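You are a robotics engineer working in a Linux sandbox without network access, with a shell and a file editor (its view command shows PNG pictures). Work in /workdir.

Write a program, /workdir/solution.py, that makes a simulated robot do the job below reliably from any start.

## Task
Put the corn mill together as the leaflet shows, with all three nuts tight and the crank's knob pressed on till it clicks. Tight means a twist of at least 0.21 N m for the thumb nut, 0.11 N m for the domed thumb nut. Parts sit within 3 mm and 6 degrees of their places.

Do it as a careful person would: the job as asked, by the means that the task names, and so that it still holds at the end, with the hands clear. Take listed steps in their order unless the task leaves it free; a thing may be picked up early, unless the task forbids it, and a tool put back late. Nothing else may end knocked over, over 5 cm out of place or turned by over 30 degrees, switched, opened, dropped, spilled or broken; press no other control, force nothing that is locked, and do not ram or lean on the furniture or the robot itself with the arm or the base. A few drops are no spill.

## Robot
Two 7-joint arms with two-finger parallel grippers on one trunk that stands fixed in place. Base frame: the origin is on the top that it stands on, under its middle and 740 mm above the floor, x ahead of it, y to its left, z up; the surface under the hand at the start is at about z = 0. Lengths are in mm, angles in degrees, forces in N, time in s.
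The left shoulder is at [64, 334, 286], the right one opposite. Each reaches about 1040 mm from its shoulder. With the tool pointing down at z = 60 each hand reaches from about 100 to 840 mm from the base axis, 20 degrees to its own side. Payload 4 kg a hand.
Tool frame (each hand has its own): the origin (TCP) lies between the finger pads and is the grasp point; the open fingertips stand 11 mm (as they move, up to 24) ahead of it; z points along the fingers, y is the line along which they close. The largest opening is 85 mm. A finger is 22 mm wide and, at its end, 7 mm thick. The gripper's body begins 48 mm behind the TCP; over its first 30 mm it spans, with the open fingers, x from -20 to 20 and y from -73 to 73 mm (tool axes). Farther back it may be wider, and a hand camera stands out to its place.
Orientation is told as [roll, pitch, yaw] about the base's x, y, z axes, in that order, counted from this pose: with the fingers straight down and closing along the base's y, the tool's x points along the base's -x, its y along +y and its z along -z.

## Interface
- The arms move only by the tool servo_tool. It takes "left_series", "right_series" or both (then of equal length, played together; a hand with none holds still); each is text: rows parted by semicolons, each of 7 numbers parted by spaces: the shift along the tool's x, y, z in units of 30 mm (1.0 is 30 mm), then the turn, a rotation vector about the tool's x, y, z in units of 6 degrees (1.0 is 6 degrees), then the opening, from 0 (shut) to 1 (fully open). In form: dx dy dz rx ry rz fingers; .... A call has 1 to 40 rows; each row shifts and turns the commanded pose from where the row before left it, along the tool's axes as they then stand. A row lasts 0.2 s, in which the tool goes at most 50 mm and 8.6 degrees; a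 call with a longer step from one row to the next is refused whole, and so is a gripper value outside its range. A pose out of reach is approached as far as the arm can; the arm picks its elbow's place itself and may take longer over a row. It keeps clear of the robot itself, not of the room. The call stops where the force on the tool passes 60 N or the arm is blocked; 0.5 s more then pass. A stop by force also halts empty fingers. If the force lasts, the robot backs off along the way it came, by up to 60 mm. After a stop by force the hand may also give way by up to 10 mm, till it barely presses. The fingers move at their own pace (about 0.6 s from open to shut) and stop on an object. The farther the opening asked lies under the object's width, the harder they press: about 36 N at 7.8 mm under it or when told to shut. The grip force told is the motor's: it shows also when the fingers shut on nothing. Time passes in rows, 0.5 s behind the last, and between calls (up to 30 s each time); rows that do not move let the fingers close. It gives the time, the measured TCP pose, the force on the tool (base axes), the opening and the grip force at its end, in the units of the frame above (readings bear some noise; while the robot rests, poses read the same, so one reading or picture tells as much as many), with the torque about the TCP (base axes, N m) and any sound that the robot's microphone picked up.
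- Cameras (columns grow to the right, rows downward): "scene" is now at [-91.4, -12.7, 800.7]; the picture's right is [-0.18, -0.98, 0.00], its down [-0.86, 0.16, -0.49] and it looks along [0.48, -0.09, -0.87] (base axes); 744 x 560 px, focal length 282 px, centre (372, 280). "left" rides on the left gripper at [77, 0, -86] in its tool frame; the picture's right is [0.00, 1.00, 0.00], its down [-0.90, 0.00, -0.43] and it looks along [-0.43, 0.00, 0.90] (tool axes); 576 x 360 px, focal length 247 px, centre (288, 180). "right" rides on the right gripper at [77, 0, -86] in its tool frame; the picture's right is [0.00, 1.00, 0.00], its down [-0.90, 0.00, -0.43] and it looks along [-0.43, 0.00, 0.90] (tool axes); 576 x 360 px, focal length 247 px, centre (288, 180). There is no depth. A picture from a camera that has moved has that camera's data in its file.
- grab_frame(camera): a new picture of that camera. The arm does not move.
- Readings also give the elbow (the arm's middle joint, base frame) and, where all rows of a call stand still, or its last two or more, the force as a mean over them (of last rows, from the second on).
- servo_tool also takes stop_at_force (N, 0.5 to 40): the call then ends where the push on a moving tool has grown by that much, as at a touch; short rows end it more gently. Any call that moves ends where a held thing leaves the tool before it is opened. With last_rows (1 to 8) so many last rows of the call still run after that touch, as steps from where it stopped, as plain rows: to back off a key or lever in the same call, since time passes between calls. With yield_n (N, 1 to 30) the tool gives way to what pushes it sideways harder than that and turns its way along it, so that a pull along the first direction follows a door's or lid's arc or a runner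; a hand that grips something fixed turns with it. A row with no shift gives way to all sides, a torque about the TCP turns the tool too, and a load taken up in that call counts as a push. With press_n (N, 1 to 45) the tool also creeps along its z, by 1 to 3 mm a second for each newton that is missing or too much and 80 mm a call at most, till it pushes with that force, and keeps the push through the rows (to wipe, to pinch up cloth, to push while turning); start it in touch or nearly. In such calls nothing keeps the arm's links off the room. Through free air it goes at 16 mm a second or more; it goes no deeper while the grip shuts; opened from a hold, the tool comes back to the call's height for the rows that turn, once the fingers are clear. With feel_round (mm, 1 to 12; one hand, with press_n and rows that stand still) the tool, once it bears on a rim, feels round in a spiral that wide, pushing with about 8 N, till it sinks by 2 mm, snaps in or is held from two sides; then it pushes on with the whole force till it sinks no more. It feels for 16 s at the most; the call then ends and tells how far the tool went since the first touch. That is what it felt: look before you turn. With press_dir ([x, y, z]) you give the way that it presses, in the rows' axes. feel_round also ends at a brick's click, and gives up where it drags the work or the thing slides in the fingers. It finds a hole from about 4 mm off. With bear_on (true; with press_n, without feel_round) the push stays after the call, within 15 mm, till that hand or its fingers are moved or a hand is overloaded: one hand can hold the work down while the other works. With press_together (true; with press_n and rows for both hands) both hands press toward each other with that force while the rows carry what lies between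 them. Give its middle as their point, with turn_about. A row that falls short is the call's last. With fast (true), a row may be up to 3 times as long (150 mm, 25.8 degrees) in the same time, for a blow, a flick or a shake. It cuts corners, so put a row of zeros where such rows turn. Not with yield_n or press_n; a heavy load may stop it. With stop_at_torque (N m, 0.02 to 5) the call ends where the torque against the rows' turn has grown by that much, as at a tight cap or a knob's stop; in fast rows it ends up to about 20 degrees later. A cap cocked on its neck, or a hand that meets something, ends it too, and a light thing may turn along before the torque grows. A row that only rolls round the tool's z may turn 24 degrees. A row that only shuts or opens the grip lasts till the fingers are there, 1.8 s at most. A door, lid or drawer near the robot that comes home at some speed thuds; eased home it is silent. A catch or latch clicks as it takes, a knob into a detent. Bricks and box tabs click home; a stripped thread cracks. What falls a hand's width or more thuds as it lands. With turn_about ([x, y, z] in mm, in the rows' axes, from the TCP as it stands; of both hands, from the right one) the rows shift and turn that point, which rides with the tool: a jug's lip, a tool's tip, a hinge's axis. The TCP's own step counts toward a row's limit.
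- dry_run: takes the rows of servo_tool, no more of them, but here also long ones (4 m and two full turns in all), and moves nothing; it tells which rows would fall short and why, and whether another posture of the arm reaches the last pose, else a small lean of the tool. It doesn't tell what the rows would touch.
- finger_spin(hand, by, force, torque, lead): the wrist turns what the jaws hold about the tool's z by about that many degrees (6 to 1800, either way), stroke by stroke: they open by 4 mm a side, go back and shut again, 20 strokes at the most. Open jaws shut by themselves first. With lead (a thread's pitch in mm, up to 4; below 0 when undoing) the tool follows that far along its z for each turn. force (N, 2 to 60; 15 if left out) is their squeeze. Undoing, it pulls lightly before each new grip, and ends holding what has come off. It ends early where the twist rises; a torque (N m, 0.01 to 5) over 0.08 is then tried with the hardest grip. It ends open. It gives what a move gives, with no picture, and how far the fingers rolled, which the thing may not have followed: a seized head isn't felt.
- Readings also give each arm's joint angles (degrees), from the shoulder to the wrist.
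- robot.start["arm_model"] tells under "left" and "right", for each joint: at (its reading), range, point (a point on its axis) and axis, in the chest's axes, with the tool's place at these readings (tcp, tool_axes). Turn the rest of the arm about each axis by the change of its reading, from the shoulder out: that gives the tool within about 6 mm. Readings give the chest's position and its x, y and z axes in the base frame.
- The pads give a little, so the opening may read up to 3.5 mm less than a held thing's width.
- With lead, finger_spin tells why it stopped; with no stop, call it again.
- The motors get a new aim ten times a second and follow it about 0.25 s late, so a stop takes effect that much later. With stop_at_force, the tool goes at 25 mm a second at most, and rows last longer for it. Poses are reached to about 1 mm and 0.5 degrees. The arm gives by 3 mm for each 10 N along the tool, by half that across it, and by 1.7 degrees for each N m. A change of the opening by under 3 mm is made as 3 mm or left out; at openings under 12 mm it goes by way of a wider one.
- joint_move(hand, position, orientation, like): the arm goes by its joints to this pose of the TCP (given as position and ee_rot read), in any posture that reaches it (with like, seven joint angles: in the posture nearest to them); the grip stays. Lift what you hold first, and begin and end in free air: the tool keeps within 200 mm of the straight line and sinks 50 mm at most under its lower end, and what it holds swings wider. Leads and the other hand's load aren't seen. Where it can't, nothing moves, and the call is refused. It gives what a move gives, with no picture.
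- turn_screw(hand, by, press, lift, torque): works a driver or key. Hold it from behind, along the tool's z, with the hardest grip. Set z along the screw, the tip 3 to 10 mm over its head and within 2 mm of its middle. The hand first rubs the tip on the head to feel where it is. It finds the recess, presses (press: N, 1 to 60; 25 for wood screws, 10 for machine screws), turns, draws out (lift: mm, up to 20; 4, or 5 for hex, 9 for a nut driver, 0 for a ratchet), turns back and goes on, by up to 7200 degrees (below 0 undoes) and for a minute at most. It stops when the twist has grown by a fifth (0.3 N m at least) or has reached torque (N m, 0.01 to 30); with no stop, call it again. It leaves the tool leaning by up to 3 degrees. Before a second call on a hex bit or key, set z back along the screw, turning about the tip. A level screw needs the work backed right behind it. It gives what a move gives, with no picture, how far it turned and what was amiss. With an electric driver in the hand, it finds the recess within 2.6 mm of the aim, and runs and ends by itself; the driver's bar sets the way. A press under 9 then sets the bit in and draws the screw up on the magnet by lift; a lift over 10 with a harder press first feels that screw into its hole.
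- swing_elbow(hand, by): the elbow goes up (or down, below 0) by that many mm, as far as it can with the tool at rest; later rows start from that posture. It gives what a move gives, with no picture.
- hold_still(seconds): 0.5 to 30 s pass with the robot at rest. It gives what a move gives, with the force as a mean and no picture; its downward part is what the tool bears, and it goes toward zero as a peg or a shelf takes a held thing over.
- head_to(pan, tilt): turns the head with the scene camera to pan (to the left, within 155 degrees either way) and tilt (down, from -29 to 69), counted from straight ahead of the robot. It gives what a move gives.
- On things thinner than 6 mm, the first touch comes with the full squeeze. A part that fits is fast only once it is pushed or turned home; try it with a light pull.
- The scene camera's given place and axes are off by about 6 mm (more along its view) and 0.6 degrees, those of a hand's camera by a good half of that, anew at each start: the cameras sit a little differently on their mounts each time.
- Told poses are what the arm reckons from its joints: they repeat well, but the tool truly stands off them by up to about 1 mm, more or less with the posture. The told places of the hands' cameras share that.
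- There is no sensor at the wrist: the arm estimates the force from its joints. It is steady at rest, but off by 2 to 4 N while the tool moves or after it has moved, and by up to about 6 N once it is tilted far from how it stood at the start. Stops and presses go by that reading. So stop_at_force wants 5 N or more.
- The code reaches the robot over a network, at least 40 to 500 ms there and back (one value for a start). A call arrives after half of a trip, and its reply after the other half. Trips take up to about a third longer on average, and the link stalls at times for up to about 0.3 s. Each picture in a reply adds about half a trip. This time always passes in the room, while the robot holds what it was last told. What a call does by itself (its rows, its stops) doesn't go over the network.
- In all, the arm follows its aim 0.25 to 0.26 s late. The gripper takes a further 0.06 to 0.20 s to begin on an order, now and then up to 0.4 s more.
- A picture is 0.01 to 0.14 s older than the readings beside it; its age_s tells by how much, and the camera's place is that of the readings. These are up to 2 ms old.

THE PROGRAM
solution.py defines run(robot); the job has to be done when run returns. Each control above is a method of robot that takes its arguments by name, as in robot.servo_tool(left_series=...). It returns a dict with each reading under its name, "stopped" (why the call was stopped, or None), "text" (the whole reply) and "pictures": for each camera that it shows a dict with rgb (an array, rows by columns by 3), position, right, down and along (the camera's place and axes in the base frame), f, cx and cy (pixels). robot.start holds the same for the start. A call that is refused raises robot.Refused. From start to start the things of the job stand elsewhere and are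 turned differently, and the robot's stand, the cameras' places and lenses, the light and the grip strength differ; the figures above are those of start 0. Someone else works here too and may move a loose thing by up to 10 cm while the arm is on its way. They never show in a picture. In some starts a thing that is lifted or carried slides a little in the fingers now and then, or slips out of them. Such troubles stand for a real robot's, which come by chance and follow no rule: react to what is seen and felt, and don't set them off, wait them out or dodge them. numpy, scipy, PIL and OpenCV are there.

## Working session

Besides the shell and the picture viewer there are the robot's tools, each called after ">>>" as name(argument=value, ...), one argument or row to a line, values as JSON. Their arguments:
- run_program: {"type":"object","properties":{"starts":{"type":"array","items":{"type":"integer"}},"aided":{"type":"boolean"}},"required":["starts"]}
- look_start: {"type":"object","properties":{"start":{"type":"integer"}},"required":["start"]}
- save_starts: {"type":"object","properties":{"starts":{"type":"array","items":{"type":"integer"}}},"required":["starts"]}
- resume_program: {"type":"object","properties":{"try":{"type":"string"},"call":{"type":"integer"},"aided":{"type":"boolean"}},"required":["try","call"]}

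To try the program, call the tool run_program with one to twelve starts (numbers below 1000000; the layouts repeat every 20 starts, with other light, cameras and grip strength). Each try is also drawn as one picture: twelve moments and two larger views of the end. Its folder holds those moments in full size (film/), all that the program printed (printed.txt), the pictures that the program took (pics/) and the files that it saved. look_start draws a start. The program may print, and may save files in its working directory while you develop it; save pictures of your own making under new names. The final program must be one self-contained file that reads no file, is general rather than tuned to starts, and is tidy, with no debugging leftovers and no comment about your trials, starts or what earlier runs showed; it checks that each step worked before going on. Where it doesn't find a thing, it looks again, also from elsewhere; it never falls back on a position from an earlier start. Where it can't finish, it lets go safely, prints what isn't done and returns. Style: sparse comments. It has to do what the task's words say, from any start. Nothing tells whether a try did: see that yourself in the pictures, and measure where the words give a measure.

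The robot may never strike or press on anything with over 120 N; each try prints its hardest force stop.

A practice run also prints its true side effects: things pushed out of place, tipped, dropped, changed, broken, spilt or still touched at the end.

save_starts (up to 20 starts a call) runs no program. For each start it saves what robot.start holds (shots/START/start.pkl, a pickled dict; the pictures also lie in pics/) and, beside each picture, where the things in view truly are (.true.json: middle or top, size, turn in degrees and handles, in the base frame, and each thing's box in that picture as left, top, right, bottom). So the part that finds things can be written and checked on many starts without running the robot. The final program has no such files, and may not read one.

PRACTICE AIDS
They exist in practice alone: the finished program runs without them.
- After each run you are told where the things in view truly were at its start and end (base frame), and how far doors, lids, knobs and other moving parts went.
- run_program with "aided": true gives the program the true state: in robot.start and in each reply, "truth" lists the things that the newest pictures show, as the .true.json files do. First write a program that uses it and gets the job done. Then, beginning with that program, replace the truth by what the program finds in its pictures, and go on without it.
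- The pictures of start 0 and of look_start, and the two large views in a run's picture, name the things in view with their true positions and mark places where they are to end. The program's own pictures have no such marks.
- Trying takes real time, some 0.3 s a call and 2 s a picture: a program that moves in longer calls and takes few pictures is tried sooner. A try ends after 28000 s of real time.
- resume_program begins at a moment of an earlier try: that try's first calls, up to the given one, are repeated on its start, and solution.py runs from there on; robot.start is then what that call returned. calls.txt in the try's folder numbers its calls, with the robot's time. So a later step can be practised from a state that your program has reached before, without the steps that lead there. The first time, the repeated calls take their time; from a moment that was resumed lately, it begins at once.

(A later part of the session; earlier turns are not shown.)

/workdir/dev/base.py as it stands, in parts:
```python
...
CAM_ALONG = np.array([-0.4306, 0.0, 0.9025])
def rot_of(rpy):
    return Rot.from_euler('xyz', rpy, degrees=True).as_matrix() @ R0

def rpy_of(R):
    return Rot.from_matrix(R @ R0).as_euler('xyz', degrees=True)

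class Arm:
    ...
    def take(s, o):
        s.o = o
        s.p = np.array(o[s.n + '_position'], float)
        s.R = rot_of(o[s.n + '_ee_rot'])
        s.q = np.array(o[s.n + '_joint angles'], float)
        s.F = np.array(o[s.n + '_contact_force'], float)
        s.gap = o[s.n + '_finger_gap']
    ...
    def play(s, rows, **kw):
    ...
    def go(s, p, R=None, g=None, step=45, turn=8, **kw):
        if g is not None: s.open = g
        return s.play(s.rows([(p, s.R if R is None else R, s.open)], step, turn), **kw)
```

View /workdir/m.png

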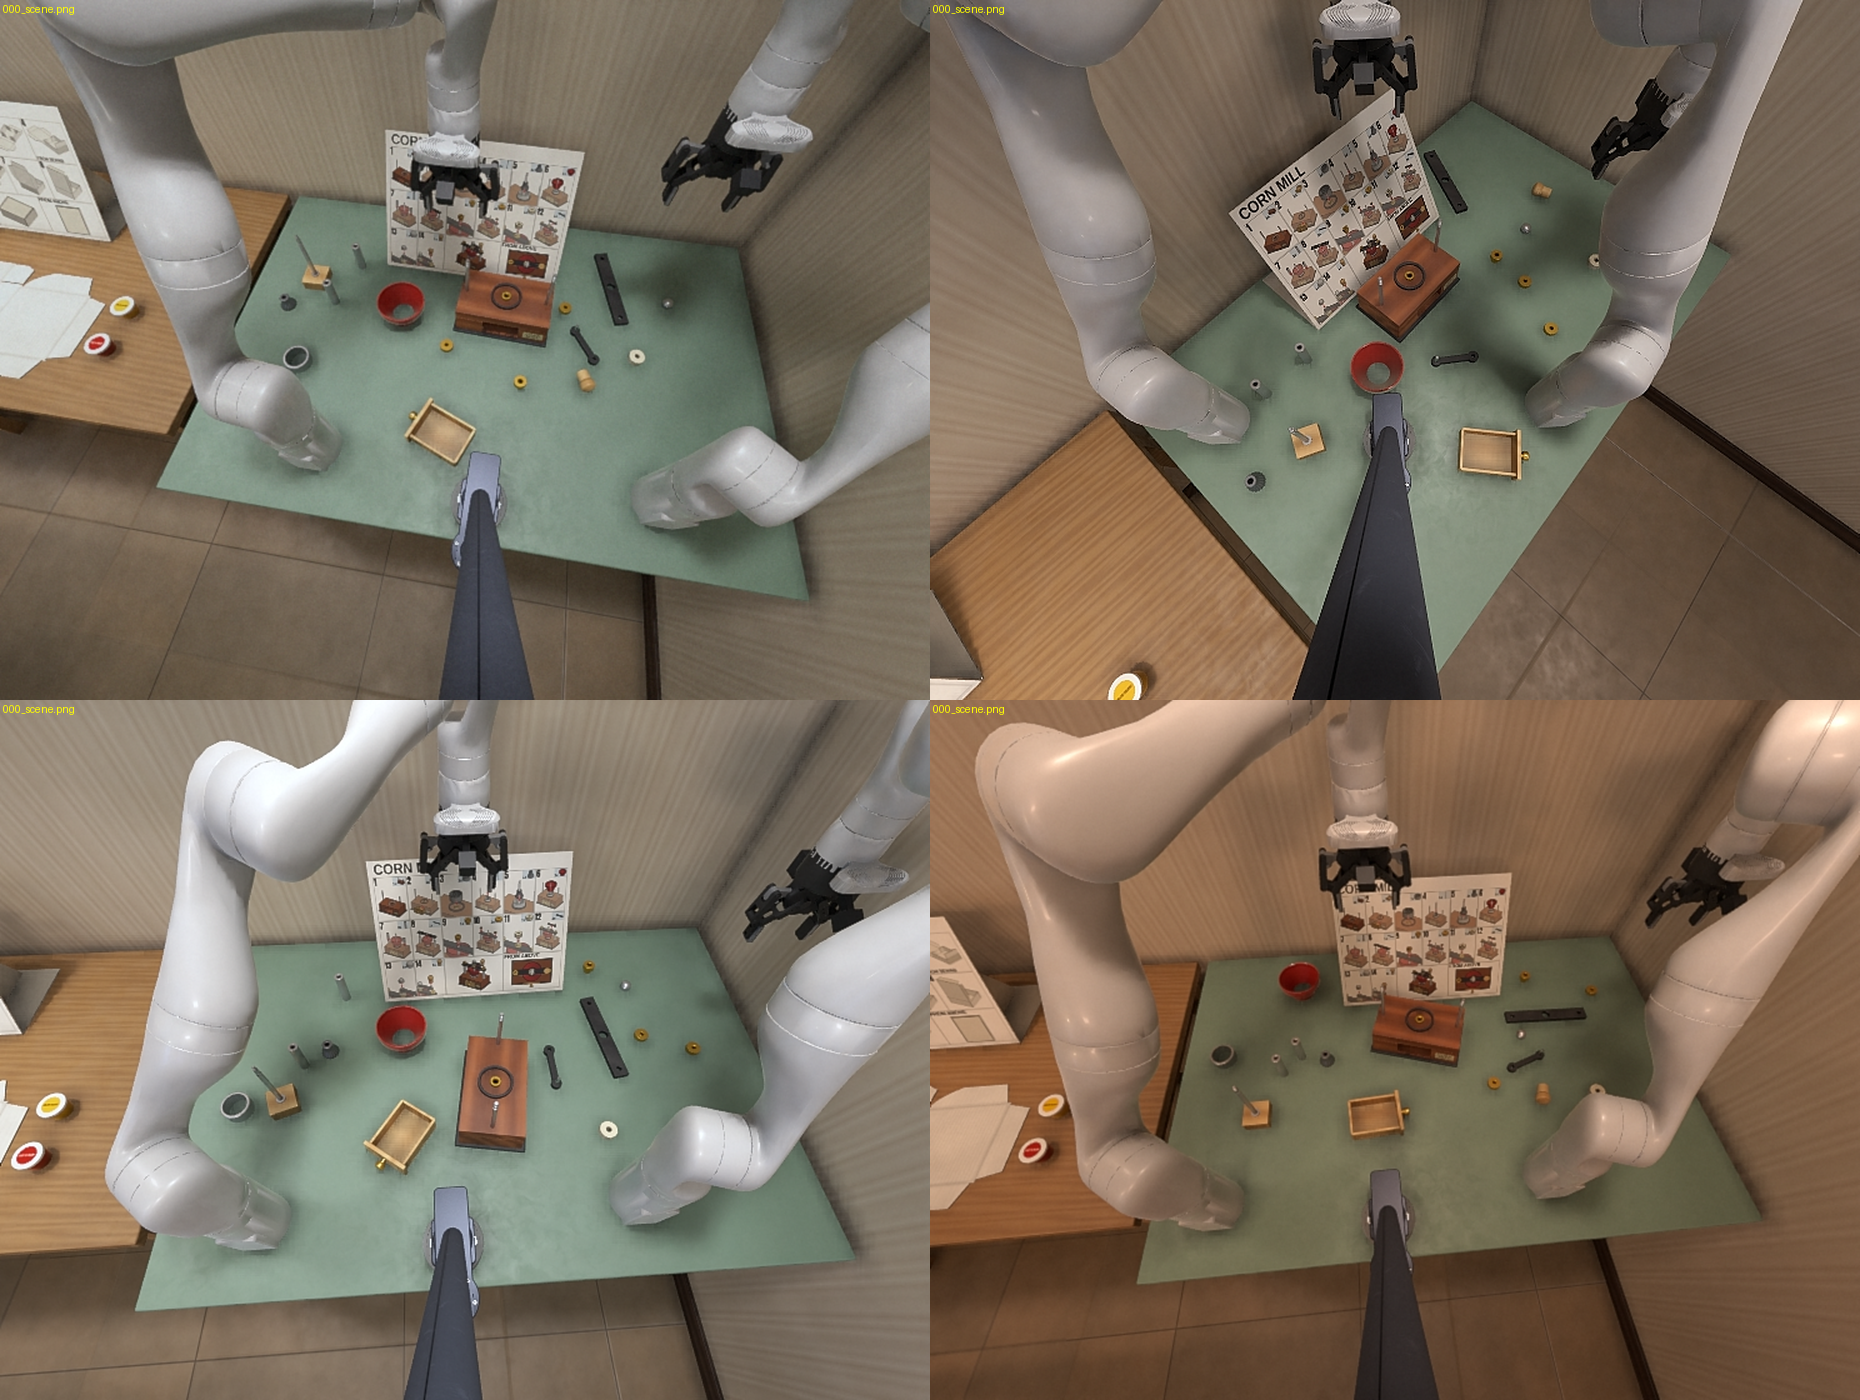

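```bash
cd /workdir; cat > dev/kin.py <<'E'
def skew(a):
    return np.array([[0, -a[2], a[1]], [a[2], 0, -a[0]], [-a[1], a[0], 0.0]])

class Chain:
    def __init__(s, m, chest):
        s.q0 = np.array(m['at'])
        s.pt = np.array(m['point']) + chest
        s.ax = np.array(m['axis']); s.ax /= np.linalg.norm(s.ax, axis=1)[:, None]
        s.K = [skew(a) for a in s.ax]; s.K2 = [k @ k for k in s.K]
        s.tcp = np.array(m['tcp']) + chest
        u, _, v = np.linalg.svd(np.array(m['tool_axes']).T); s.R = u @ v
        s.lim = np.array(m['range'])
    def fk(s, q):
        R, t = np.eye(3), np.zeros(3)
        P, A = np.empty((7, 3)), np.empty((7, 3))
        for i, a in enumerate(np.radians(np.asarray(q) - s.q0)):
            P[i], A[i] = R @ s.pt[i] + t, R @ s.ax[i]
            R = R @ (np.eye(3) + math.sin(a) * s.K[i] + (1 - math.cos(a)) * s.K2[i])
            t = P[i] - R @ s.pt[i]
        return R @ s.tcp + t, R @ s.R, P, A
    def ik(s, p, R, q):
        q = np.array(q, float); free = [0, 1, 3, 4, 5, 6]
        for it in range(40):
            p1, R1, P, A = s.fk(q)
            e = np.r_[p - p1, 300 * Rot.from_matrix(R @ R1.T).as_rotvec()]
            if np.linalg.norm(e) < 0.05:
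                return (q + 180) % 360 - 180
            J = np.vstack([np.cross(A, p1 - P).T, 300 * A.T])[:, free]
            d = np.degrees(np.linalg.solve(J.T @ J + 25 * np.eye(6), J.T @ e))
            q[free] += d * min(1, 25 / np.abs(d).max())
E
python3 - <<'E'
exec(open('dev/base.py').read()); exec(open('dev/kin.py').read())
import pickle
np.set_printoptions(precision=2,suppress=True,linewidth=150)
d=pickle.load(open('shots/3/start.pkl','rb'))
C={n:Chain(d['arm_model'][n],np.array(d['chest position'])) for n in('left','right')}
for e in pickle.load(open('runs/004_start3/log.pkl','rb'))[::3]:
    p,R,P,A=C[e['hand']].fk(e['q']); print(e['hand'],p-e['p'],np.degrees(Rot.from_matrix(R@e['R'].T).as_rotvec()))
for n in C:
    p,R,P,A=C[n].fk(np.zeros(7)); print(n,p,R,P,A,sep='\n')
E
```

```text
left [-0.06 -0.55  0.78] [-0.   -0.12 -0.06]
left [-0.6  -0.06 -0.03] [-0.02  0.08 -0.1 ]
left [0.05 0.06 0.22] [-0.04 -0.06 -0.01]
left [ 0.24 -0.17 -0.2 ] [-0.03 -0.03  0.03]
left [-0.52  0.42  0.33] [-0.02  0.    0.11]
left [-0.18  0.04  0.27] [ 0.04 -0.1  -0.11]
left [-0.62 -0.29  0.  ] [ 0.02  0.03 -0.02]
left [-0.03 -0.03  0.01] [ 0.1   0.04 -0.05]
left [0.43 0.1  0.33] [ 0.1  -0.12  0.  ]
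right [-0.32 -0.1   0.46] [ 0.06 -0.   -0.02]
right [-0.38  0.22  0.32] [0.05 0.   0.  ]
right [-0.38  0.02 -0.02] [ 0.02  0.04 -0.04]
right [ 0.46 -0.36  0.3 ] [ 0.02  0.02 -0.05]
right [ 0.05  0.03 -0.48] [0.01 0.02 0.01]
right [-0.43  0.26 -0.49] [0.05 0.08 0.04]
right [ 0.15 -0.36  0.26] [-0.06 -0.1   0.07]
left
[  59.8   328.69 1330.5 ]
[[-1. -0.  0.]
 [ 0. -1.  0.]
 [ 0.  0.  1.]]
[[  59.9   330.    157.6 ]
 [  59.93  335.33  285.9 ]
 [  59.86  341.76  496.35]
 [  59.87  335.41  706.64]
 [  59.84  328.98  915.08]
 [  59.9   328.8  1021.  ]
 [  59.85  328.68 1188.4 ]]
[[ 0.  0. -1.]
 [-0.  1.  0.]
 [-0.  0.  1.]
 [-0.  1.  0.]
 [ 0.  0.  1.]
 [ 0.  1. -0.]
 [ 0.  0.  1.]]
right
[  59.86 -328.78 1330.58]
[[-1. -0.  0.]
 [ 0. -1.  0.]
 [ 0.  0.  1.]]
[[  59.9  -330.    157.6 ]
 [  59.92 -335.4   285.9 ]
 [  59.83 -341.72  496.32]
 [  59.8  -335.33  706.68]
 [  59.84 -329.05  915.12]
 [  59.85 -328.9  1021.08]
 [  59.86 -328.74 1188.48]]
[[ 0.  0.  1.]
 [ 0.  1.  0.]
 [-0. -0. -1.]
 [ 0.  1.  0.]
 [-0. -0. -1.]
 [-0.  1. -0.]
 [-0. -0. -1.]]
```

```bash
cd /workdir; cat >> dev/kin.py <<'E'

def solve(ch, side, p, R, q3=0.0):
    w = p - R[:, 2] * 309.5
    sh = np.array([60.0, 330.0 * side, 286.0])
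    d = w - sh
    L = np.linalg.norm(d)
    c = (L * L - 421 ** 2 - 314.4 ** 2) / (2 * 421 * 314.4)
    if abs(c) > 1: return None
    q4 = math.degrees(math.acos(c))
    q2 = math.degrees(math.atan2(math.hypot(d[0], d[1]), d[2]) - math.acos((421 ** 2 + L * L - 314.4 ** 2) / (2 * 421 * L)))
    az = math.degrees(math.atan2(d[1], d[0]))
    q = np.array([-side * az, q2, 0, q4, 0, 0, 0])
    _, R4, _, _ = ch.fk(q)
    a, b, c = Rot.from_matrix(R4.T @ R).as_euler('ZYZ', degrees=True)
    a, b, c = (a + 180, -b, c + 180)
    a = (a + 180) % 360 - 180
    if abs(a) > 90: a, b, c = a + 180, -b, c + 180
    q[4:] = side * a, -b, side * c
    q[2] = q3
    return ch.ik(p, R, (q + 180) % 360 - 180)
E
python3 - <<'E'
exec(open('dev/base.py').read()); exec(open('dev/kin.py').read())
import pickle
np.set_printoptions(precision=2,suppress=True,linewidth=150)
d=pickle.load(open('shots/0/start.pkl','rb'))
C={n:Chain(d['arm_model'][n],np.array(d['chest position'])) for n in('left','right')}
for yaw in (0,90,180,-90):
  print(solve(C['left'],1,np.array([350,150,300.]),rot_of([0,0,yaw])),solve(C['right'],-1,np.array([350,-150,300.]),rot_of([0,0,yaw])))
for pitch in (-64.5,64.5):
  for yaw in (90,-90):
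    R=rot_of([0,pitch,yaw]); print(pitch,yaw,R@CAM_ALONG, solve(C['right'],-1,np.array([330,-20,330.]),R))
R=rot_of([0,-115.5,-90]);print(R@CAM_ALONG,R[:,2])
R=rot_of([0,115.5,-90]);print(R@CAM_ALONG,R[:,2], solve(C['right'],-1,np.array([330,-20,330.]),R))
E
```

```text
[ 31.61   5.69   0.   101.94   0.    72.38 148.4 ] [ 31.6    5.7    0.   101.93  -0.    72.38 148.39]
[ 31.62   5.69   0.   101.94   0.    72.38  58.39] [  31.6     5.71    0.    101.93   -0.     72.38 -121.6 ]
[ 31.62   5.69   0.   101.94   0.    72.38 -31.61] [ 31.6    5.71   0.   101.92  -0.    72.38 -31.6 ]
[  31.62    5.7     0.    101.93    0.     72.38 -121.61] [ 31.61   5.71   0.   101.93  -0.    72.38  58.39]
-64.5 90 [0. 1. 0.] [  6.23   9.14   0.   130.23 -77.07  67.02 -44.7 ]
-64.5 -90 [ 0. -1.  0.] [ 65.27  54.25   0.    48.35  32.23 134.93  35.21]
64.5 90 [-0.   -0.63 -0.78] [  65.27   54.25    0.     48.34   32.23  134.94 -144.78]
64.5 -90 [-0.    0.63 -0.78] [  6.24   9.13   0.   130.23 -77.07  67.02 135.29]
[ 0.   -0.63  0.78] [ 0.   -0.9   0.43]
[-0.  1. -0.] [-0.    0.9   0.43] [   6.26   59.88    0.    137.26  -87.91  116.14 -160.96]
```

```bash
cd /workdir; cat dev/base.py dev/kin.py > solution.py; cat >> solution.py <<'E'

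import pickle, time
np.set_printoptions(precision=2,suppress=True,linewidth=150)
def run(robot):
    A = {n: Arm(robot, n) for n in ('left', 'right')}
    for n, a in A.items():
        a.ch = Chain(robot.start['arm_model'][n], np.array(robot.start['chest position']))
        a.side = 1 if n == 'left' else -1
    L, Rr = A['left'], A['right']
    log = []
    def jm(a, p, rpy, q3=0):
        p = np.array(p, float)
        q = solve(a.ch, a.side, p, rot_of(rpy), q3)
        t0 = a.o['time']
        try:
            o = robot.joint_move(hand=a.n, position=[float(v) for v in p], orientation=[float(v) for v in rpy], like=[float(v) for v in q])
        except robot.Refused as e:
            print('refused', e); return
        a.take(o)
        print('jm', a.n, 'want', q, 'got', a.q, 'err', a.p - p, rpy_of(a.R), 't', o['time'], o['stopped'])
        return o
    def snap(a, tag):
        o = robot.hold_still(seconds=0.5)
        for b in A.values(): b.take(o)
        o = robot.grab_frame(camera=a.n)
        pic = o['pictures'][a.n]
        log.append(dict(tag=tag, hand=a.n, p=a.p.copy(), R=a.R.copy(), q=a.q.copy(), pic=pic, truth=o.get('truth'), Lp=L.p.copy(), LR=L.R.copy(), gap=L.gap))
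    o = jm(L, [350, 150, 400], [0, 0, 90]); print(o['text'])
    for k in range(3):
        for dz in (-150, 150):
            p = L.p + [0, 0, dz]
            L.go(p); print('servo', L.q, L.p - p, L.o['time'])
    for k in range(2):
        p = L.p.copy()
        L.play([[0] * 6 + [1]] * 10); print('rest', L.q, L.p - p, L.o['time'])
    for yaw in (120, 180, 240, 270, 180):
        L.go(L.p, rot_of([0, 0, yaw])); print('yaw', yaw, L.q, L.o['time'])
    for p in ([350, 400, 300], [500, 400, 300], [450, 0, 350], [350, 150, 300]):
        L.go(p); print('xy', p, L.q, L.p - p, L.o['time'])
    for k in range(3):
        o = robot.hold_still(seconds=0.5); L.take(o); print('hold', L.p, L.F)
    for d in (0.3, 0.3, 0.3, -0.3, -0.3, -0.3):
        p = L.p.copy()
        L.play([[d / 30, 0, 0, 0, 0, 0, 1]]); print('small', d, L.p - p)
    jm(L, [330, 120, 250], [0, 0, 180])
    jm(Rr, [330, -200, 400], [0, 0, 150])
    jm(Rr, [330, -20, 360], [0, -64.5, 90])
    for yaw in (180, 90):
        jm(L, [330, 120, 270], [0, 0, yaw])
        for g in (1, 0.7, 0.45, 0.25, 0.1, 0):
            L.play([[0] * 6 + [g]]); print(g, L.gap, L.o['left_finger_force'], L.o['time'])
            snap(Rr, 'grip %d %.2f' % (yaw, g))
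            if yaw == 180: snap(L, 'own %.2f' % g)
    jm(L, [330, 140, 200], [0, 0, 90]); snap(Rr, 'up')
    jm(L, [330, 140, 200], [0, 0, 180]); snap(Rr, 'up')
    pickle.dump(log, open('log.pkl', 'wb'))
E
```

```text
(no output)
```

>>> run_program(
  starts=[0],
  aided=true,
)

```text
start 0: the program ran to its end; ended at 132 s after 86 calls; force stops 0; side effects: none; picture: runs/005_start0/film.png
truly, at the start (base frame, mm): corn mill case middle [357.0, -110.0, 88.0], turned 163.0 degrees; meal drawer middle [201.0, 141.0, 22.0], turned 153.0 degrees; ring burr middle [569.0, 269.0, 13.0], turned -39.0 degrees; spindle middle [287.0, 338.0, 84.0], turned -64.0 degrees; cone burr middle [351.0, 259.0, 16.0], turned -48.0 degrees; hopper middle [422.0, 103.0, 29.0], turned -154.0 degrees; bridge middle [425.0, -459.0, 6.0], turned -6.0 degrees; brass bush middle [207.0, -322.0, 12.0], turned 102.0 degrees; crank middle [320.0, -362.0, 16.0], turned 149.0 degrees; sleeve middle [449.0, 219.0, 38.0], turned -91.0 degrees; sleeve middle [407.0, 334.0, 38.0], turned -100.0 degrees; thumb nut middle [154.0, -329.0, 8.0], turned 38.0 degrees; thumb nut middle [258.0, -463.0, 8.0], turned -56.0 degrees; crank knob middle [253.0, -253.0, 15.0], turned -2.0 degrees; leaflet middle [620.0, -20.0, 133.0], turned -87.0 degrees
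truly, at the end (base frame, mm): corn mill case middle [357.0, -110.0, 88.0], turned 163.0 degrees; meal drawer middle [201.0, 141.0, 22.0], turned 153.0 degrees; spindle middle [287.0, 338.0, 84.0], turned -64.0 degrees; cone burr middle [351.0, 259.0, 16.0], turned -48.0 degrees; hopper middle [422.0, 103.0, 29.0], turned -154.0 degrees; bridge middle [425.0, -459.0, 6.0], turned -6.0 degrees; brass bush middle [207.0, -322.0, 12.0], turned 102.0 degrees; crank middle [320.0, -362.0, 16.0], turned 149.0 degrees; sleeve middle [449.0, 219.0, 38.0], turned -91.0 degrees; sleeve middle [407.0, 334.0, 38.0], turned -100.0 degrees; thumb nut middle [154.0, -329.0, 8.0], turned 38.0 degrees; thumb nut middle [258.0, -463.0, 8.0], turned -56.0 degrees; crank knob middle [253.0, -253.0, 15.0], turned -2.0 degrees; spindle holder middle [287.0, 338.0, 14.0], turned -64.0 degrees; leaflet middle [620.0, -20.0, 133.0], turned -87.0 degrees
8.8   8.3  -3.2 108.7   0.7  63.1  57.8] [-0.4  0.2  0.5] 13.1
servo [28.2  3.4 -3.6 86.   0.3 90.4 58.4] [-0.1  0.8 -0.5] 14.7
rest [28.2  3.5 -3.6 85.9  0.3 90.5 58.3] [ 0.3 -0.2 -0.2] 17.6
rest [28.2  3.5 -3.6 85.9  0.3 90.5 58.3] [0. 0. 0.] 20.4
yaw 120 [29.1  3.6 -2.7 85.8  0.2 90.7 28. ] 22.1
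yaw 180 [ 30.6   3.6  -0.7  85.8  -0.1  90.7 -31.3] 24.6
yaw 240 [ 32.5   3.4   1.   85.9   0.1  90.6 -91.5] 27.0
yaw 270 [  33.3    3.4    1.9   86.     0.1   90.6 -121.3] 28.6
yaw 180 [ 28.9   3.7  -2.5  85.7  -0.1  90.8 -31.5] 31.9
xy [350, 400, 300] [  5.6  -0.3  19.5 108.2   0.   72.4  13.9] [1.  0.1 0.3] 34.7
xy [500, 400, 300] [ 8.5 20.1 25.8 84.5 -8.9 77.6 17.8] [-1.   1.   0.8] 37.0
xy [450, 0, 350] [ 47.9  28.1  15.1  62.1  -7.3  90.8 -34.7] [ 1.3  0.7 -0.2] 40.6
xy [350, 150, 300] [ 45.4   5.6  15.4 102.2  -1.8  72.5 -29.5] [-0.1 -1.3 -0.4] 43.2
hold [350.  148.7 299.6] [ 0.2 -0.1  0.1]
hold [350.  148.8 299.6] [ 0.3 -0.1  0. ]
hold [350.  148.8 299.6] [ 0.4 -0.1  0.1]
small 0.3 [-0.1 -0.1 -0.2]
small 0.3 [0.1 0.  0.1]
small 0.3 [0. 0. 0.]
small -0.3 [0. 0. 0.]
small -0.3 [0. 0. 0.]
small -0.3 [0. 0. 0.]
jm left want [ 37.67   8.47   0.   108.53   0.    63.01 -37.66] got [ 36.9   8.7  -1.1 108.2   0.4  63.4 -38.2] err [-0.1 -0.3  0.1] [  -0.3   -0.1 -179.9] t 56.0 None
jm right want [ 25.45  -1.98   0.    91.44  -0.    90.55 -55.45] got [ 25.2  -1.9  -0.2  91.4  -0.1  90.6 -55.4] err [0.  0.2 0.1] [  0.   -0.1 150. ] t 61.4 None
jm right want [  6.23   5.39   0.   127.03 -74.33  68.74 -51.96] got [  6.3   5.3   0.1 127.  -74.3  68.6 -51.9] err [ 0.1  0.  -0.3] [ -0.2 -64.5  90.2] t 66.2 None
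jm left want [ 37.67   7.26   0.   105.96   0.    66.79 -37.66] got [ 36.8   7.4  -1.1 105.7   0.3  67.2 -38.1] err [-0.3 -0.2  0.3] [  -0.2   -0.1 -179.9] t 67.4 None
1 85.3 0.0 68.4
0.7 59.1 0.1 73.5
0.45 38.3 0.1 78.5
0.25 21.3 0.0 83.4
0.1 8.9 0.1 88.3
0 0.0 28.5 93.2
jm left want [ 37.66   7.25   0.   105.96   0.    66.79  52.34] got [ 33.5   7.4  -5.  105.8   1.   66.8  50.8] err [-0.4 -0.2  0. ] [-0.2 -0.2 90.3] t 102.3 None
1 85.3 0.0 104.2
0.7 59.1 0.1 107.2
0.45 38.3 0.1 110.2
0.25 21.3 0.1 113.3
0.1 8.9 0.0 116.5
0 0.0 28.4 119.5
jm left want [ 34.92  10.88   0.   116.23   0.    52.89  55.09] got [ 34.5  11.   -0.4 116.1  -0.1  53.   55.3] err [-0.2 -0.5 -0.3] [ 0.2  0.1 90. ] t 123.1 None
jm left want [ 34.92  10.89   0.   116.23   0.    52.89 -34.91] got [ 34.6  11.   -0.3 116.1   0.   53.1 -34.7] err [-0.1 -0.4  0. ] [  0.   -0.1 179.8] t 130.4 None
```

```bash
cd /workdir; cat runs/005*/printed.txt
```

```text
jm left want [31.62  3.67  0.   85.67  0.   90.66 58.39] got [32.8  3.5  1.2 85.8  0.  90.6 58.5] err [-0.2  0.   0.2] [-0.1  0.  89.9] t 4.9 None
time: 4.9
left_position: [349.8, 150.0, 400.2]
left_ee_rot: [-0.1, 0.0, 89.9]
left_contact_force: [-1.3, 0.6, 1.4]
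left_wrist_torque: [0.05, -0.07, 0.12]
left_finger_gap: 85.3
left_finger_force: 0.0
left_joint angles: [32.8, 3.5, 1.2, 85.8, 0.0, 90.6, 58.5]
left_elbow: [85.0, 319.9, 705.8]
right_position: [400.6, -518.2, 328.4]
right_ee_rot: [0.0, 0.0, 0.0]
right_contact_force: [0.0, -0.1, -0.1]
right_wrist_torque: [0.0, 0.01, 0.0]
right_finger_gap: 85.3
right_finger_force: 0.1
right_joint angles: [-1.5, 11.8, 34.6, 91.0, -6.8, 79.3, -143.2]
right_elbow: [148.8, -339.1, 697.1]
chest position: [-0.0, 0.0, 286.0]
chest axes: [[1.0, 0.0, 0.0], [0.0, 1.0, 0.0], [0.0, 0.0, 1.0]]
head pan, tilt: [-10.4, 61.0]
servo [ 31.7   8.3   0.  108.7   0.1  63.   58.4] [-0.2  0.5 -0.4] 6.5
servo [31.1  3.3 -0.6 86.   0.1 90.4 58.5] [-0.8  0.3  0.2] 8.2
servo [ 30.2   8.4  -1.7 108.6   0.4  63.   58. ] [ 0.8 -0.6  0.1] 9.8
servo [29.6  3.5 -2.2 85.9  0.2 90.4 58.4] [-0.1  0.6 -0.2] 11.4
servo [ 28.8   8.3  -3.2 108.7   0.7  63.1  57.8] [-0.4  0.2  0.5] 13.1
servo [28.2  3.4 -3.6 86.   0.3 90.4 58.4] [-0.1  0.8 -0.5] 14.7
rest [28.2  3.5 -3.6 85.9  0.3 90.5 58.3] [ 0.3 -0.2 -0.2] 17.6
rest [28.2  3.5 -3.6 85.9  0.3 90.5 58.3] [0. 0. 0.] 20.4
yaw 120 [29.1  3.6 -2.7 85.8  0.2 90.7 28. ] 22.1
yaw 180 [ 30.6   3.6  -0.7  85.8  -0.1  90.7 -31.3] 24.6
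yaw 240 [ 32.5   3.4   1.   85.9   0.1  90.6 -91.5] 27.0
yaw 270 [  33.3    3.4    1.9   86.     0.1   90.6 -121.3] 28.6
yaw 180 [ 28.9   3.7  -2.5  85.7  -0.1  90.8 -31.5] 31.9
xy [350, 400, 300] [  5.6  -0.3  19.5 108.2   0.   72.4  13.9] [1.  0.1 0.3] 34.7
xy [500, 400, 300] [ 8.5 20.1 25.8 84.5 -8.9 77.6 17.8] [-1.   1.   0.8] 37.0
xy [450, 0, 350] [ 47.9  28.1  15.1  62.1  -7.3  90.8 -34.7] [ 1.3  0.7 -0.2] 40.6
xy [350, 150, 300] [ 45.4   5.6  15.4 102.2  -1.8  72.5 -29.5] [-0.1 -1.3 -0.4] 43.2
hold [350.  148.7 299.6] [ 0.2 -0.1  0.1]
hold [350.  148.8 299.6] [ 0.3 -0.1  0. ]
hold [350.  148.8 299.6] [ 0.4 -0.1  0.1]
small 0.3 [-0.1 -0.1 -0.2]
small 0.3 [0.1 0.  0.1]
small 0.3 [0. 0. 0.]
small -0.3 [0. 0. 0.]
small -0.3 [0. 0. 0.]
small -0.3 [0. 0. 0.]
jm left want [ 37.67   8.47   0.   108.53   0.    63.01 -37.66] got [ 36.9   8.7  -1.1 108.2   0.4  63.4 -38.2] err [-0.1 -0.3  0.1] [  -0.3   -0.1 -179.9] t 56.0 None
jm right want [ 25.45  -1.98   0.    91.44  -0.    90.55 -55.45] got [ 25.2  -1.9  -0.2  91.4  -0.1  90.6 -55.4] err [0.  0.2 0.1] [  0.   -0.1 150. ] t 61.4 None
jm right want [  6.23   5.39   0.   127.03 -74.33  68.74 -51.96] got [  6.3   5.3   0.1 127.  -74.3  68.6 -51.9] err [ 0.1  0.  -0.3] [ -0.2 -64.5  90.2] t 66.2 None
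jm left want [ 37.67   7.26   0.   105.96   0.    66.79 -37.66] got [ 36.8   7.4  -1.1 105.7   0.3  67.2 -38.1] err [-0.3 -0.2  0.3] [  -0.2   -0.1 -179.9] t 67.4 None
1 85.3 0.0 68.4
0.7 59.1 0.1 73.5
0.45 38.3 0.1 78.5
0.25 21.3 0.0 83.4
0.1 8.9 0.1 88.3
0 0.0 28.5 93.2
jm left want [ 37.66   7.25   0.   105.96   0.    66.79  52.34] got [ 33.5   7.4  -5.  105.8   1.   66.8  50.8] err [-0.4 -0.2  0. ] [-0.2 -0.2 90.3] t 102.3 None
1 85.3 0.0 104.2
0.7 59.1 0.1 107.2
0.45 38.3 0.1 110.2
0.25 21.3 0.1 113.3
0.1 8.9 0.0 116.5
0 0.0 28.4 119.5
jm left want [ 34.92  10.88   0.   116.23   0.    52.89  55.09] got [ 34.5  11.   -0.4 116.1  -0.1  53.   55.3] err [-0.2 -0.5 -0.3] [ 0.2  0.1 90. ] t 123.1 None
jm left want [ 34.92  10.89   0.   116.23   0.    52.89 -34.91] got [ 34.6  11.   -0.3 116.1   0.   53.1 -34.7] err [-0.1 -0.4  0. ] [  0.   -0.1 179.8] t 130.4 None
```

```bash
cd /workdir; cat > dev/grid.py <<'E'
import pickle,sys,numpy as np,cv2
def rectify(pic,O,U,V,ur,vr,k):
    u,v=np.meshgrid(np.arange(ur[0],ur[1],1/k),np.arange(vr[0],vr[1],1/k))
    P=O+u[...,None]*U+v[...,None]*V-pic['position']
    z=P@pic['along']
    mx=(pic['cx']-0.5+pic['f']*(P@pic['right'])/z).astype('f4'); my=(pic['cy']-0.5+pic['f']*(P@pic['down'])/z).astype('f4')
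    return cv2.remap(pic['rgb'],mx,my,cv2.INTER_CUBIC)
def grid(im,ur,vr,k,step=10,gamma=0.6):
    im=(255*(im/255.)**gamma).astype('u1'); ov=im.copy()
    for u in range(-(-ur[0]//step)*step,ur[1],step):
        x=int(round((u-ur[0])*k)); cv2.line(ov,(x,0),(x,im.shape[0]),(255,0,0) if u%(5*step)==0 else (0,255,255))
    for v in range(-(-vr[0]//step)*step,vr[1],step):
        y=int(round((v-vr[0])*k)); cv2.line(ov,(0,y),(im.shape[1],y),(255,0,0) if v%(5*step)==0 else (0,255,255))
    im=cv2.addWeighted(im,.7,ov,.3,0)
    for u in range(-(-ur[0]//step)*step,ur[1],step):
        if u%(2*step)==0: cv2.putText(im,str(u),(int((u-ur[0])*k)-10,12),0,0.38,(0,0,255))
    for v in range(-(-vr[0]//step)*step,vr[1],step):
        if v%(2*step)==0: cv2.putText(im,str(v),(0,int((v-vr[0])*k)+4),0,0.38,(0,0,255))
    return im
def tile(ts,c,out='m.png'):
    ts=list(ts)
    h=max(t.shape[0] for t in ts); w=max(t.shape[1] for t in ts)
    ts=[cv2.copyMakeBorder(t,0,h-t.shape[0],0,w-t.shape[1],0) for t in ts]
    while len(ts)%c: ts.append(np.zeros_like(ts[0]))
    cv2.imwrite(out,np.vstack([np.hstack(ts[i:i+c]) for i in range(0,len(ts),c)])[...,::-1])
E
python3 - <<'E'
import sys; sys.path.insert(0,'dev')
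from grid import *
log=pickle.load(open('runs/005_start0/log.pkl','rb'))
ts=[]
for e in log:
    if e['tag'] in('grip 180 1.00','grip 180 0.25','grip 90 1.00','grip 90 0.45','grip 90 0.25','grip 90 0.00'):
        R=e['LR']; U=R[:,0] if '180' in e['tag'] else R[:,1]
        ur=(-90,120);vr=(-190,40)
        im=grid(rectify(e['pic'],e['Lp'],U,R[:,2],ur,vr,3),ur,vr,3)
        cv2.putText(im,e['tag']+' %.1f'%e['gap'],(40,40),0,0.6,(255,0,0)); ts.append(im)
tile(ts,3)
E
```

```text
(no output)
```

View /workdir/m.png

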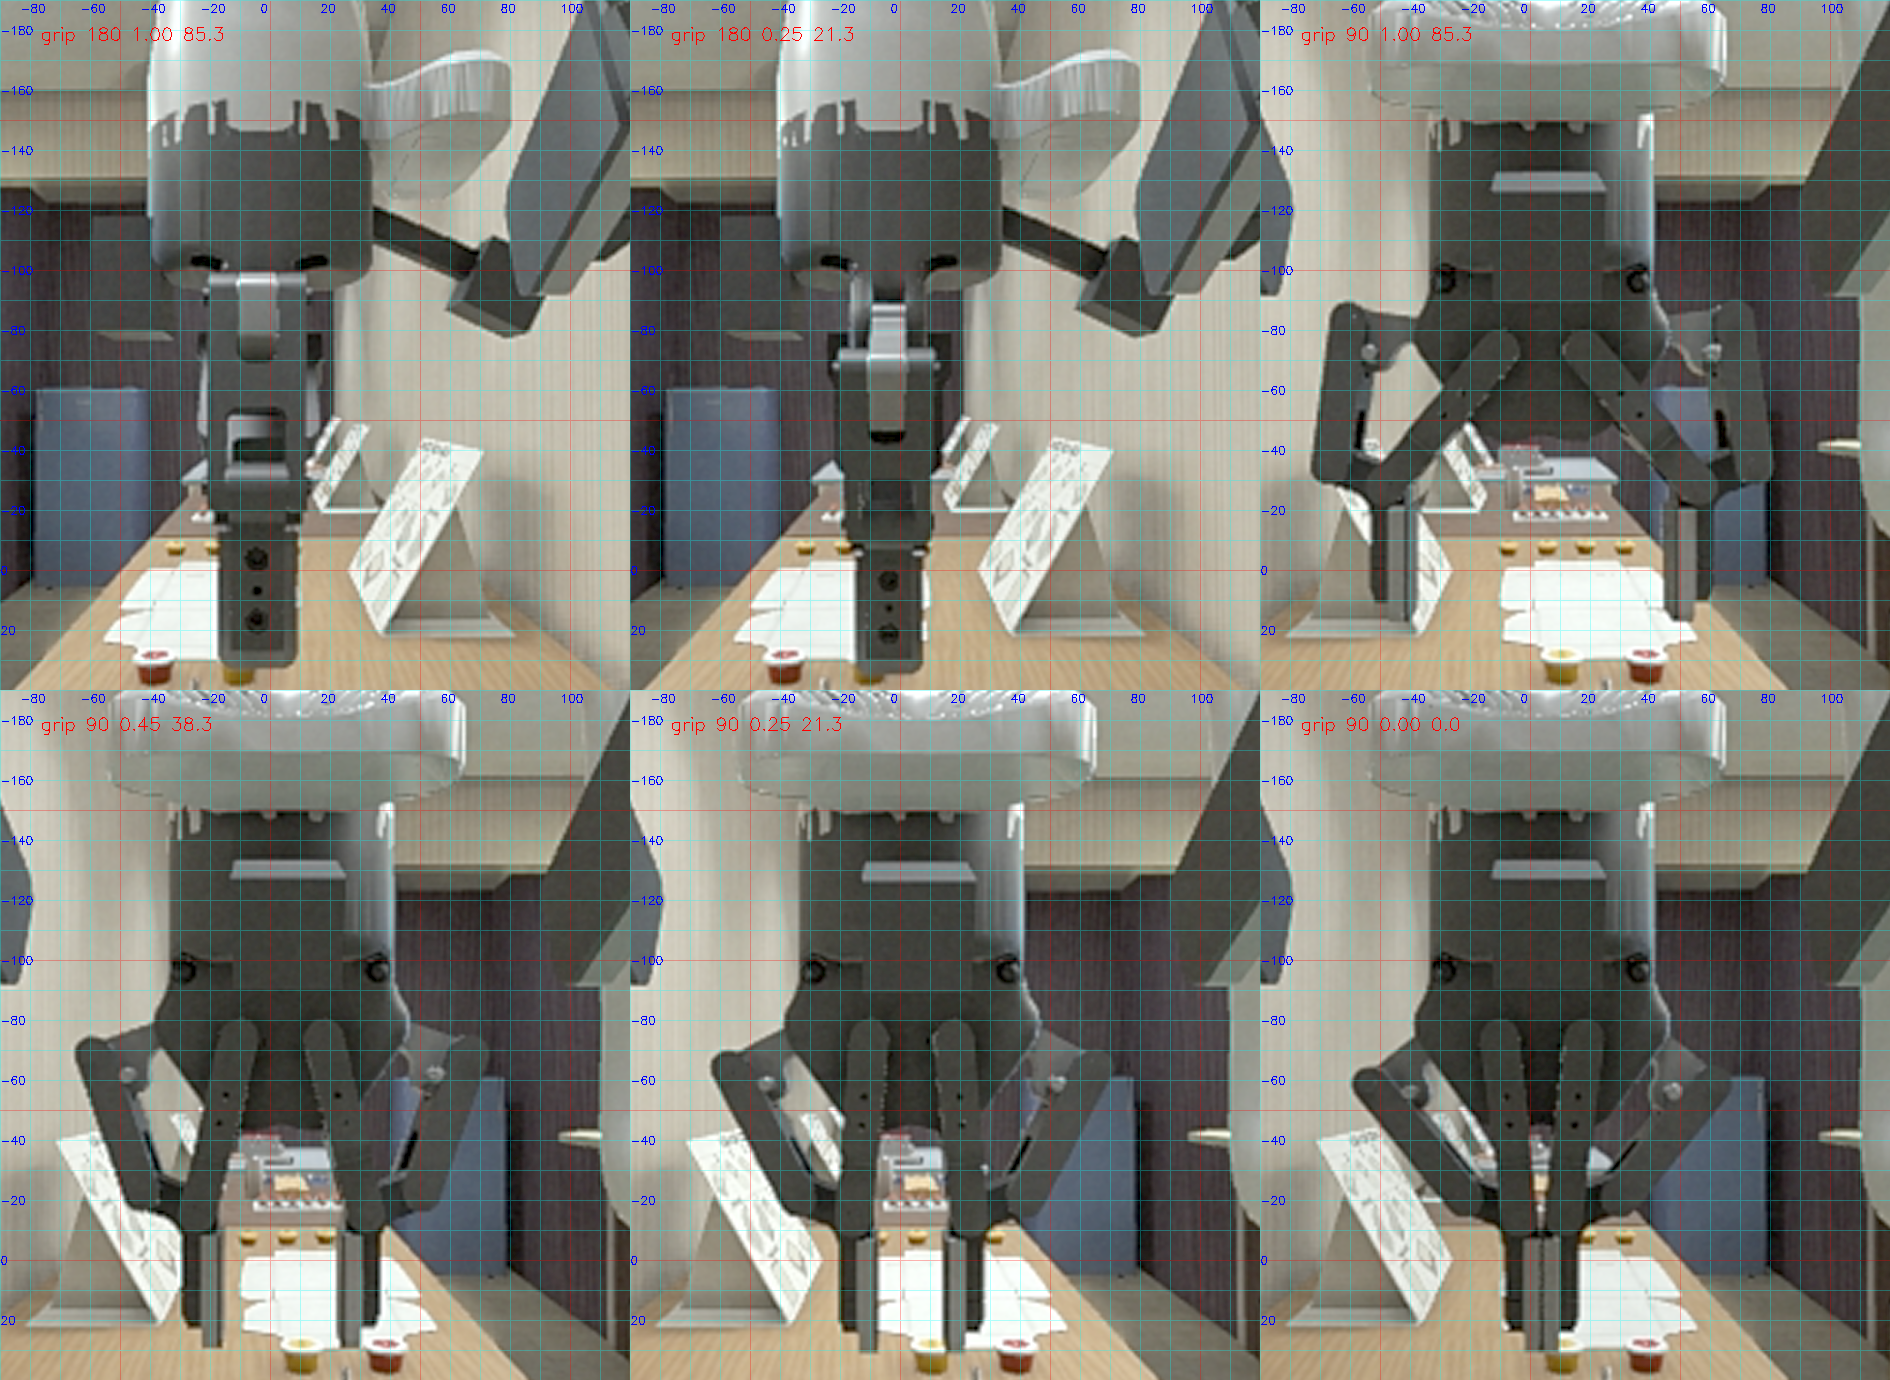

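```bash
cd /workdir; cat > dev/t_table.py <<'E'
import sys; sys.path.insert(0,'dev')
from grid import *
np.set_printoptions(precision=2,suppress=True,linewidth=150)
ts=[]
for s in range(20):
    d=pickle.load(open(f'shots/{s}/start.pkl','rb')); pic=d['pictures']['scene']
    im=cv2.GaussianBlur(pic['rgb'].astype('f4'),(0,0),1.5)+4
    l=np.log(im); a=l[...,1]-l[...,0]; g=l[...,1]-.5*(l[...,0]+l[...,2])
    v,u=np.mgrid[:560,:744]
    ray=pic['along']+((u+.5-pic['cx'])/pic['f'])[...,None]*pic['right']+((v+.5-pic['cy'])/pic['f'])[...,None]*pic['down']
    P=pic['position']+ray*(-pic['position'][2]/np.minimum(ray[...,2],-1e-3))[...,None]
    near=(abs(P[...,0]-250)<200)&(abs(P[...,1])<300)
    a0,g0=np.median(a[near]),np.median(g[near])
    m=((g>g0*0.6)&(a>a0-0.12)).astype('u1')
    m=cv2.morphologyEx(m,cv2.MORPH_OPEN,np.ones((5,5)))
    n,lab,st,_=cv2.connectedComponentsWithStats(m)
    m=np.isin(lab,[i for i in range(1,n) if st[i,4]>300])
    r=cv2.minAreaRect(P[m][:,:2].astype('f4'))
    print(s,round(a0,2),round(g0,2),np.array([*r[0],*r[1],r[2]]), cv2.boxPoints(r).round().ravel())
    o=pic['rgb'].copy(); o[m]=o[m]//2+[0,0,100]
    ts.append(cv2.resize(o,None,fx=.5,fy=.5,interpolation=cv2.INTER_AREA))
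tile(ts,5)
E
python3 dev/t_table.py
```

```text
0 0.12 0.13 [ 312.69  -83.95  778.65 1173.75    0.17] [ -78.  502.  -75. -672.  704. -670.  700.  504.]
1 -0.01 0.13 [ 279.62  -90.94 1191.    795.48   89.68] [-121. -684.  674. -689.  681.  502. -115.  507.]
2 0.14 0.12 [ 285.02  112.12  804.02 1197.56    0.3 ] [-120.  709. -114. -489.  690. -485.  684.  713.]
3 0.13 0.12 [ 334.82   25.42 1216.22  804.01   89.65] [ -71. -580.  733. -585.  741.  631.  -63.  636.]
4 0.07 0.13 [ 282.09   14.91 1202.05  799.87   89.86] [-119. -585.  681. -587.  683.  615. -116.  617.]
5 0.09 0.13 [ 327.01  -26.37  798.53 1201.91    0.25] [ -75.  573.  -70. -629.  729. -626.  724.  576.]
6 0.05 0.12 [ 330.22   73.41 1209.27  809.26   89.69] [ -78. -529.  732. -533.  738.  676.  -71.  680.]
7 0.08 0.12 [ 285.85 -143.87  809.9  1216.45   45.16] [-431.   -2.  432. -860. 1003. -286.  140.  572.]
8 0.12 0.13 [ 338.     67.21 1198.11  806.66   89.87] [ -67. -531.  740. -533.  743.  665.  -64.  667.]
9 0.08 0.14 [ 347.64   54.76 1204.03  810.15   90.  ] [ -57. -547.  753. -547.  753.  657.  -57.  657.]
10 0.13 0.11 [ 335.    -76.61 1213.74  811.67   89.5 ] [ -76. -680.  735. -687.  746.  527.  -65.  534.]
11 0.07 0.13 [ 325.11  -88.87  804.77 1210.92    0.5 ] [ -83.  513.  -72. -698.  733. -691.  722.  520.]
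12 0.06 0.15 [ 284.07 -134.15  809.11 1210.42    0.37] [-124.  468. -117. -742.  693. -737.  685.  474.]
13 -0.04 0.12 [ 336.66 -134.03  804.95 1207.09    0.02] [ -66.  469.  -66. -738.  739. -737.  739.  470.]
14 0.08 0.11 [ 346.58  -26.4  1209.51  808.43   89.97] [ -58. -631.  750. -631.  751.  578.  -57.  579.]
15 0.08 0.13 [ 328.73  -24.04  802.93 1200.37    0.04] [ -73.  576.  -72. -624.  731. -624.  730.  576.]
16 0.1 0.1 [ 312.76   66.04  798.11 1201.28    0.44] [ -91.  664.  -82. -538.  716. -532.  707.  670.]
17 -0.02 0.09 [ 350.29 -140.94  812.45 1211.78    0.8 ] [ -64.  459.  -47. -752.  765. -741.  748.  471.]
18 0.06 0.15 [ 325.87  -27.48 1202.41  799.54   89.44] [ -80. -625.  720. -633.  731.  570.  -68.  578.]
19 0.08 0.12 [ 284.81  102.22 1193.71  799.36   89.92] [-116. -494.  684. -495.  685.  699. -114.  700.]
```

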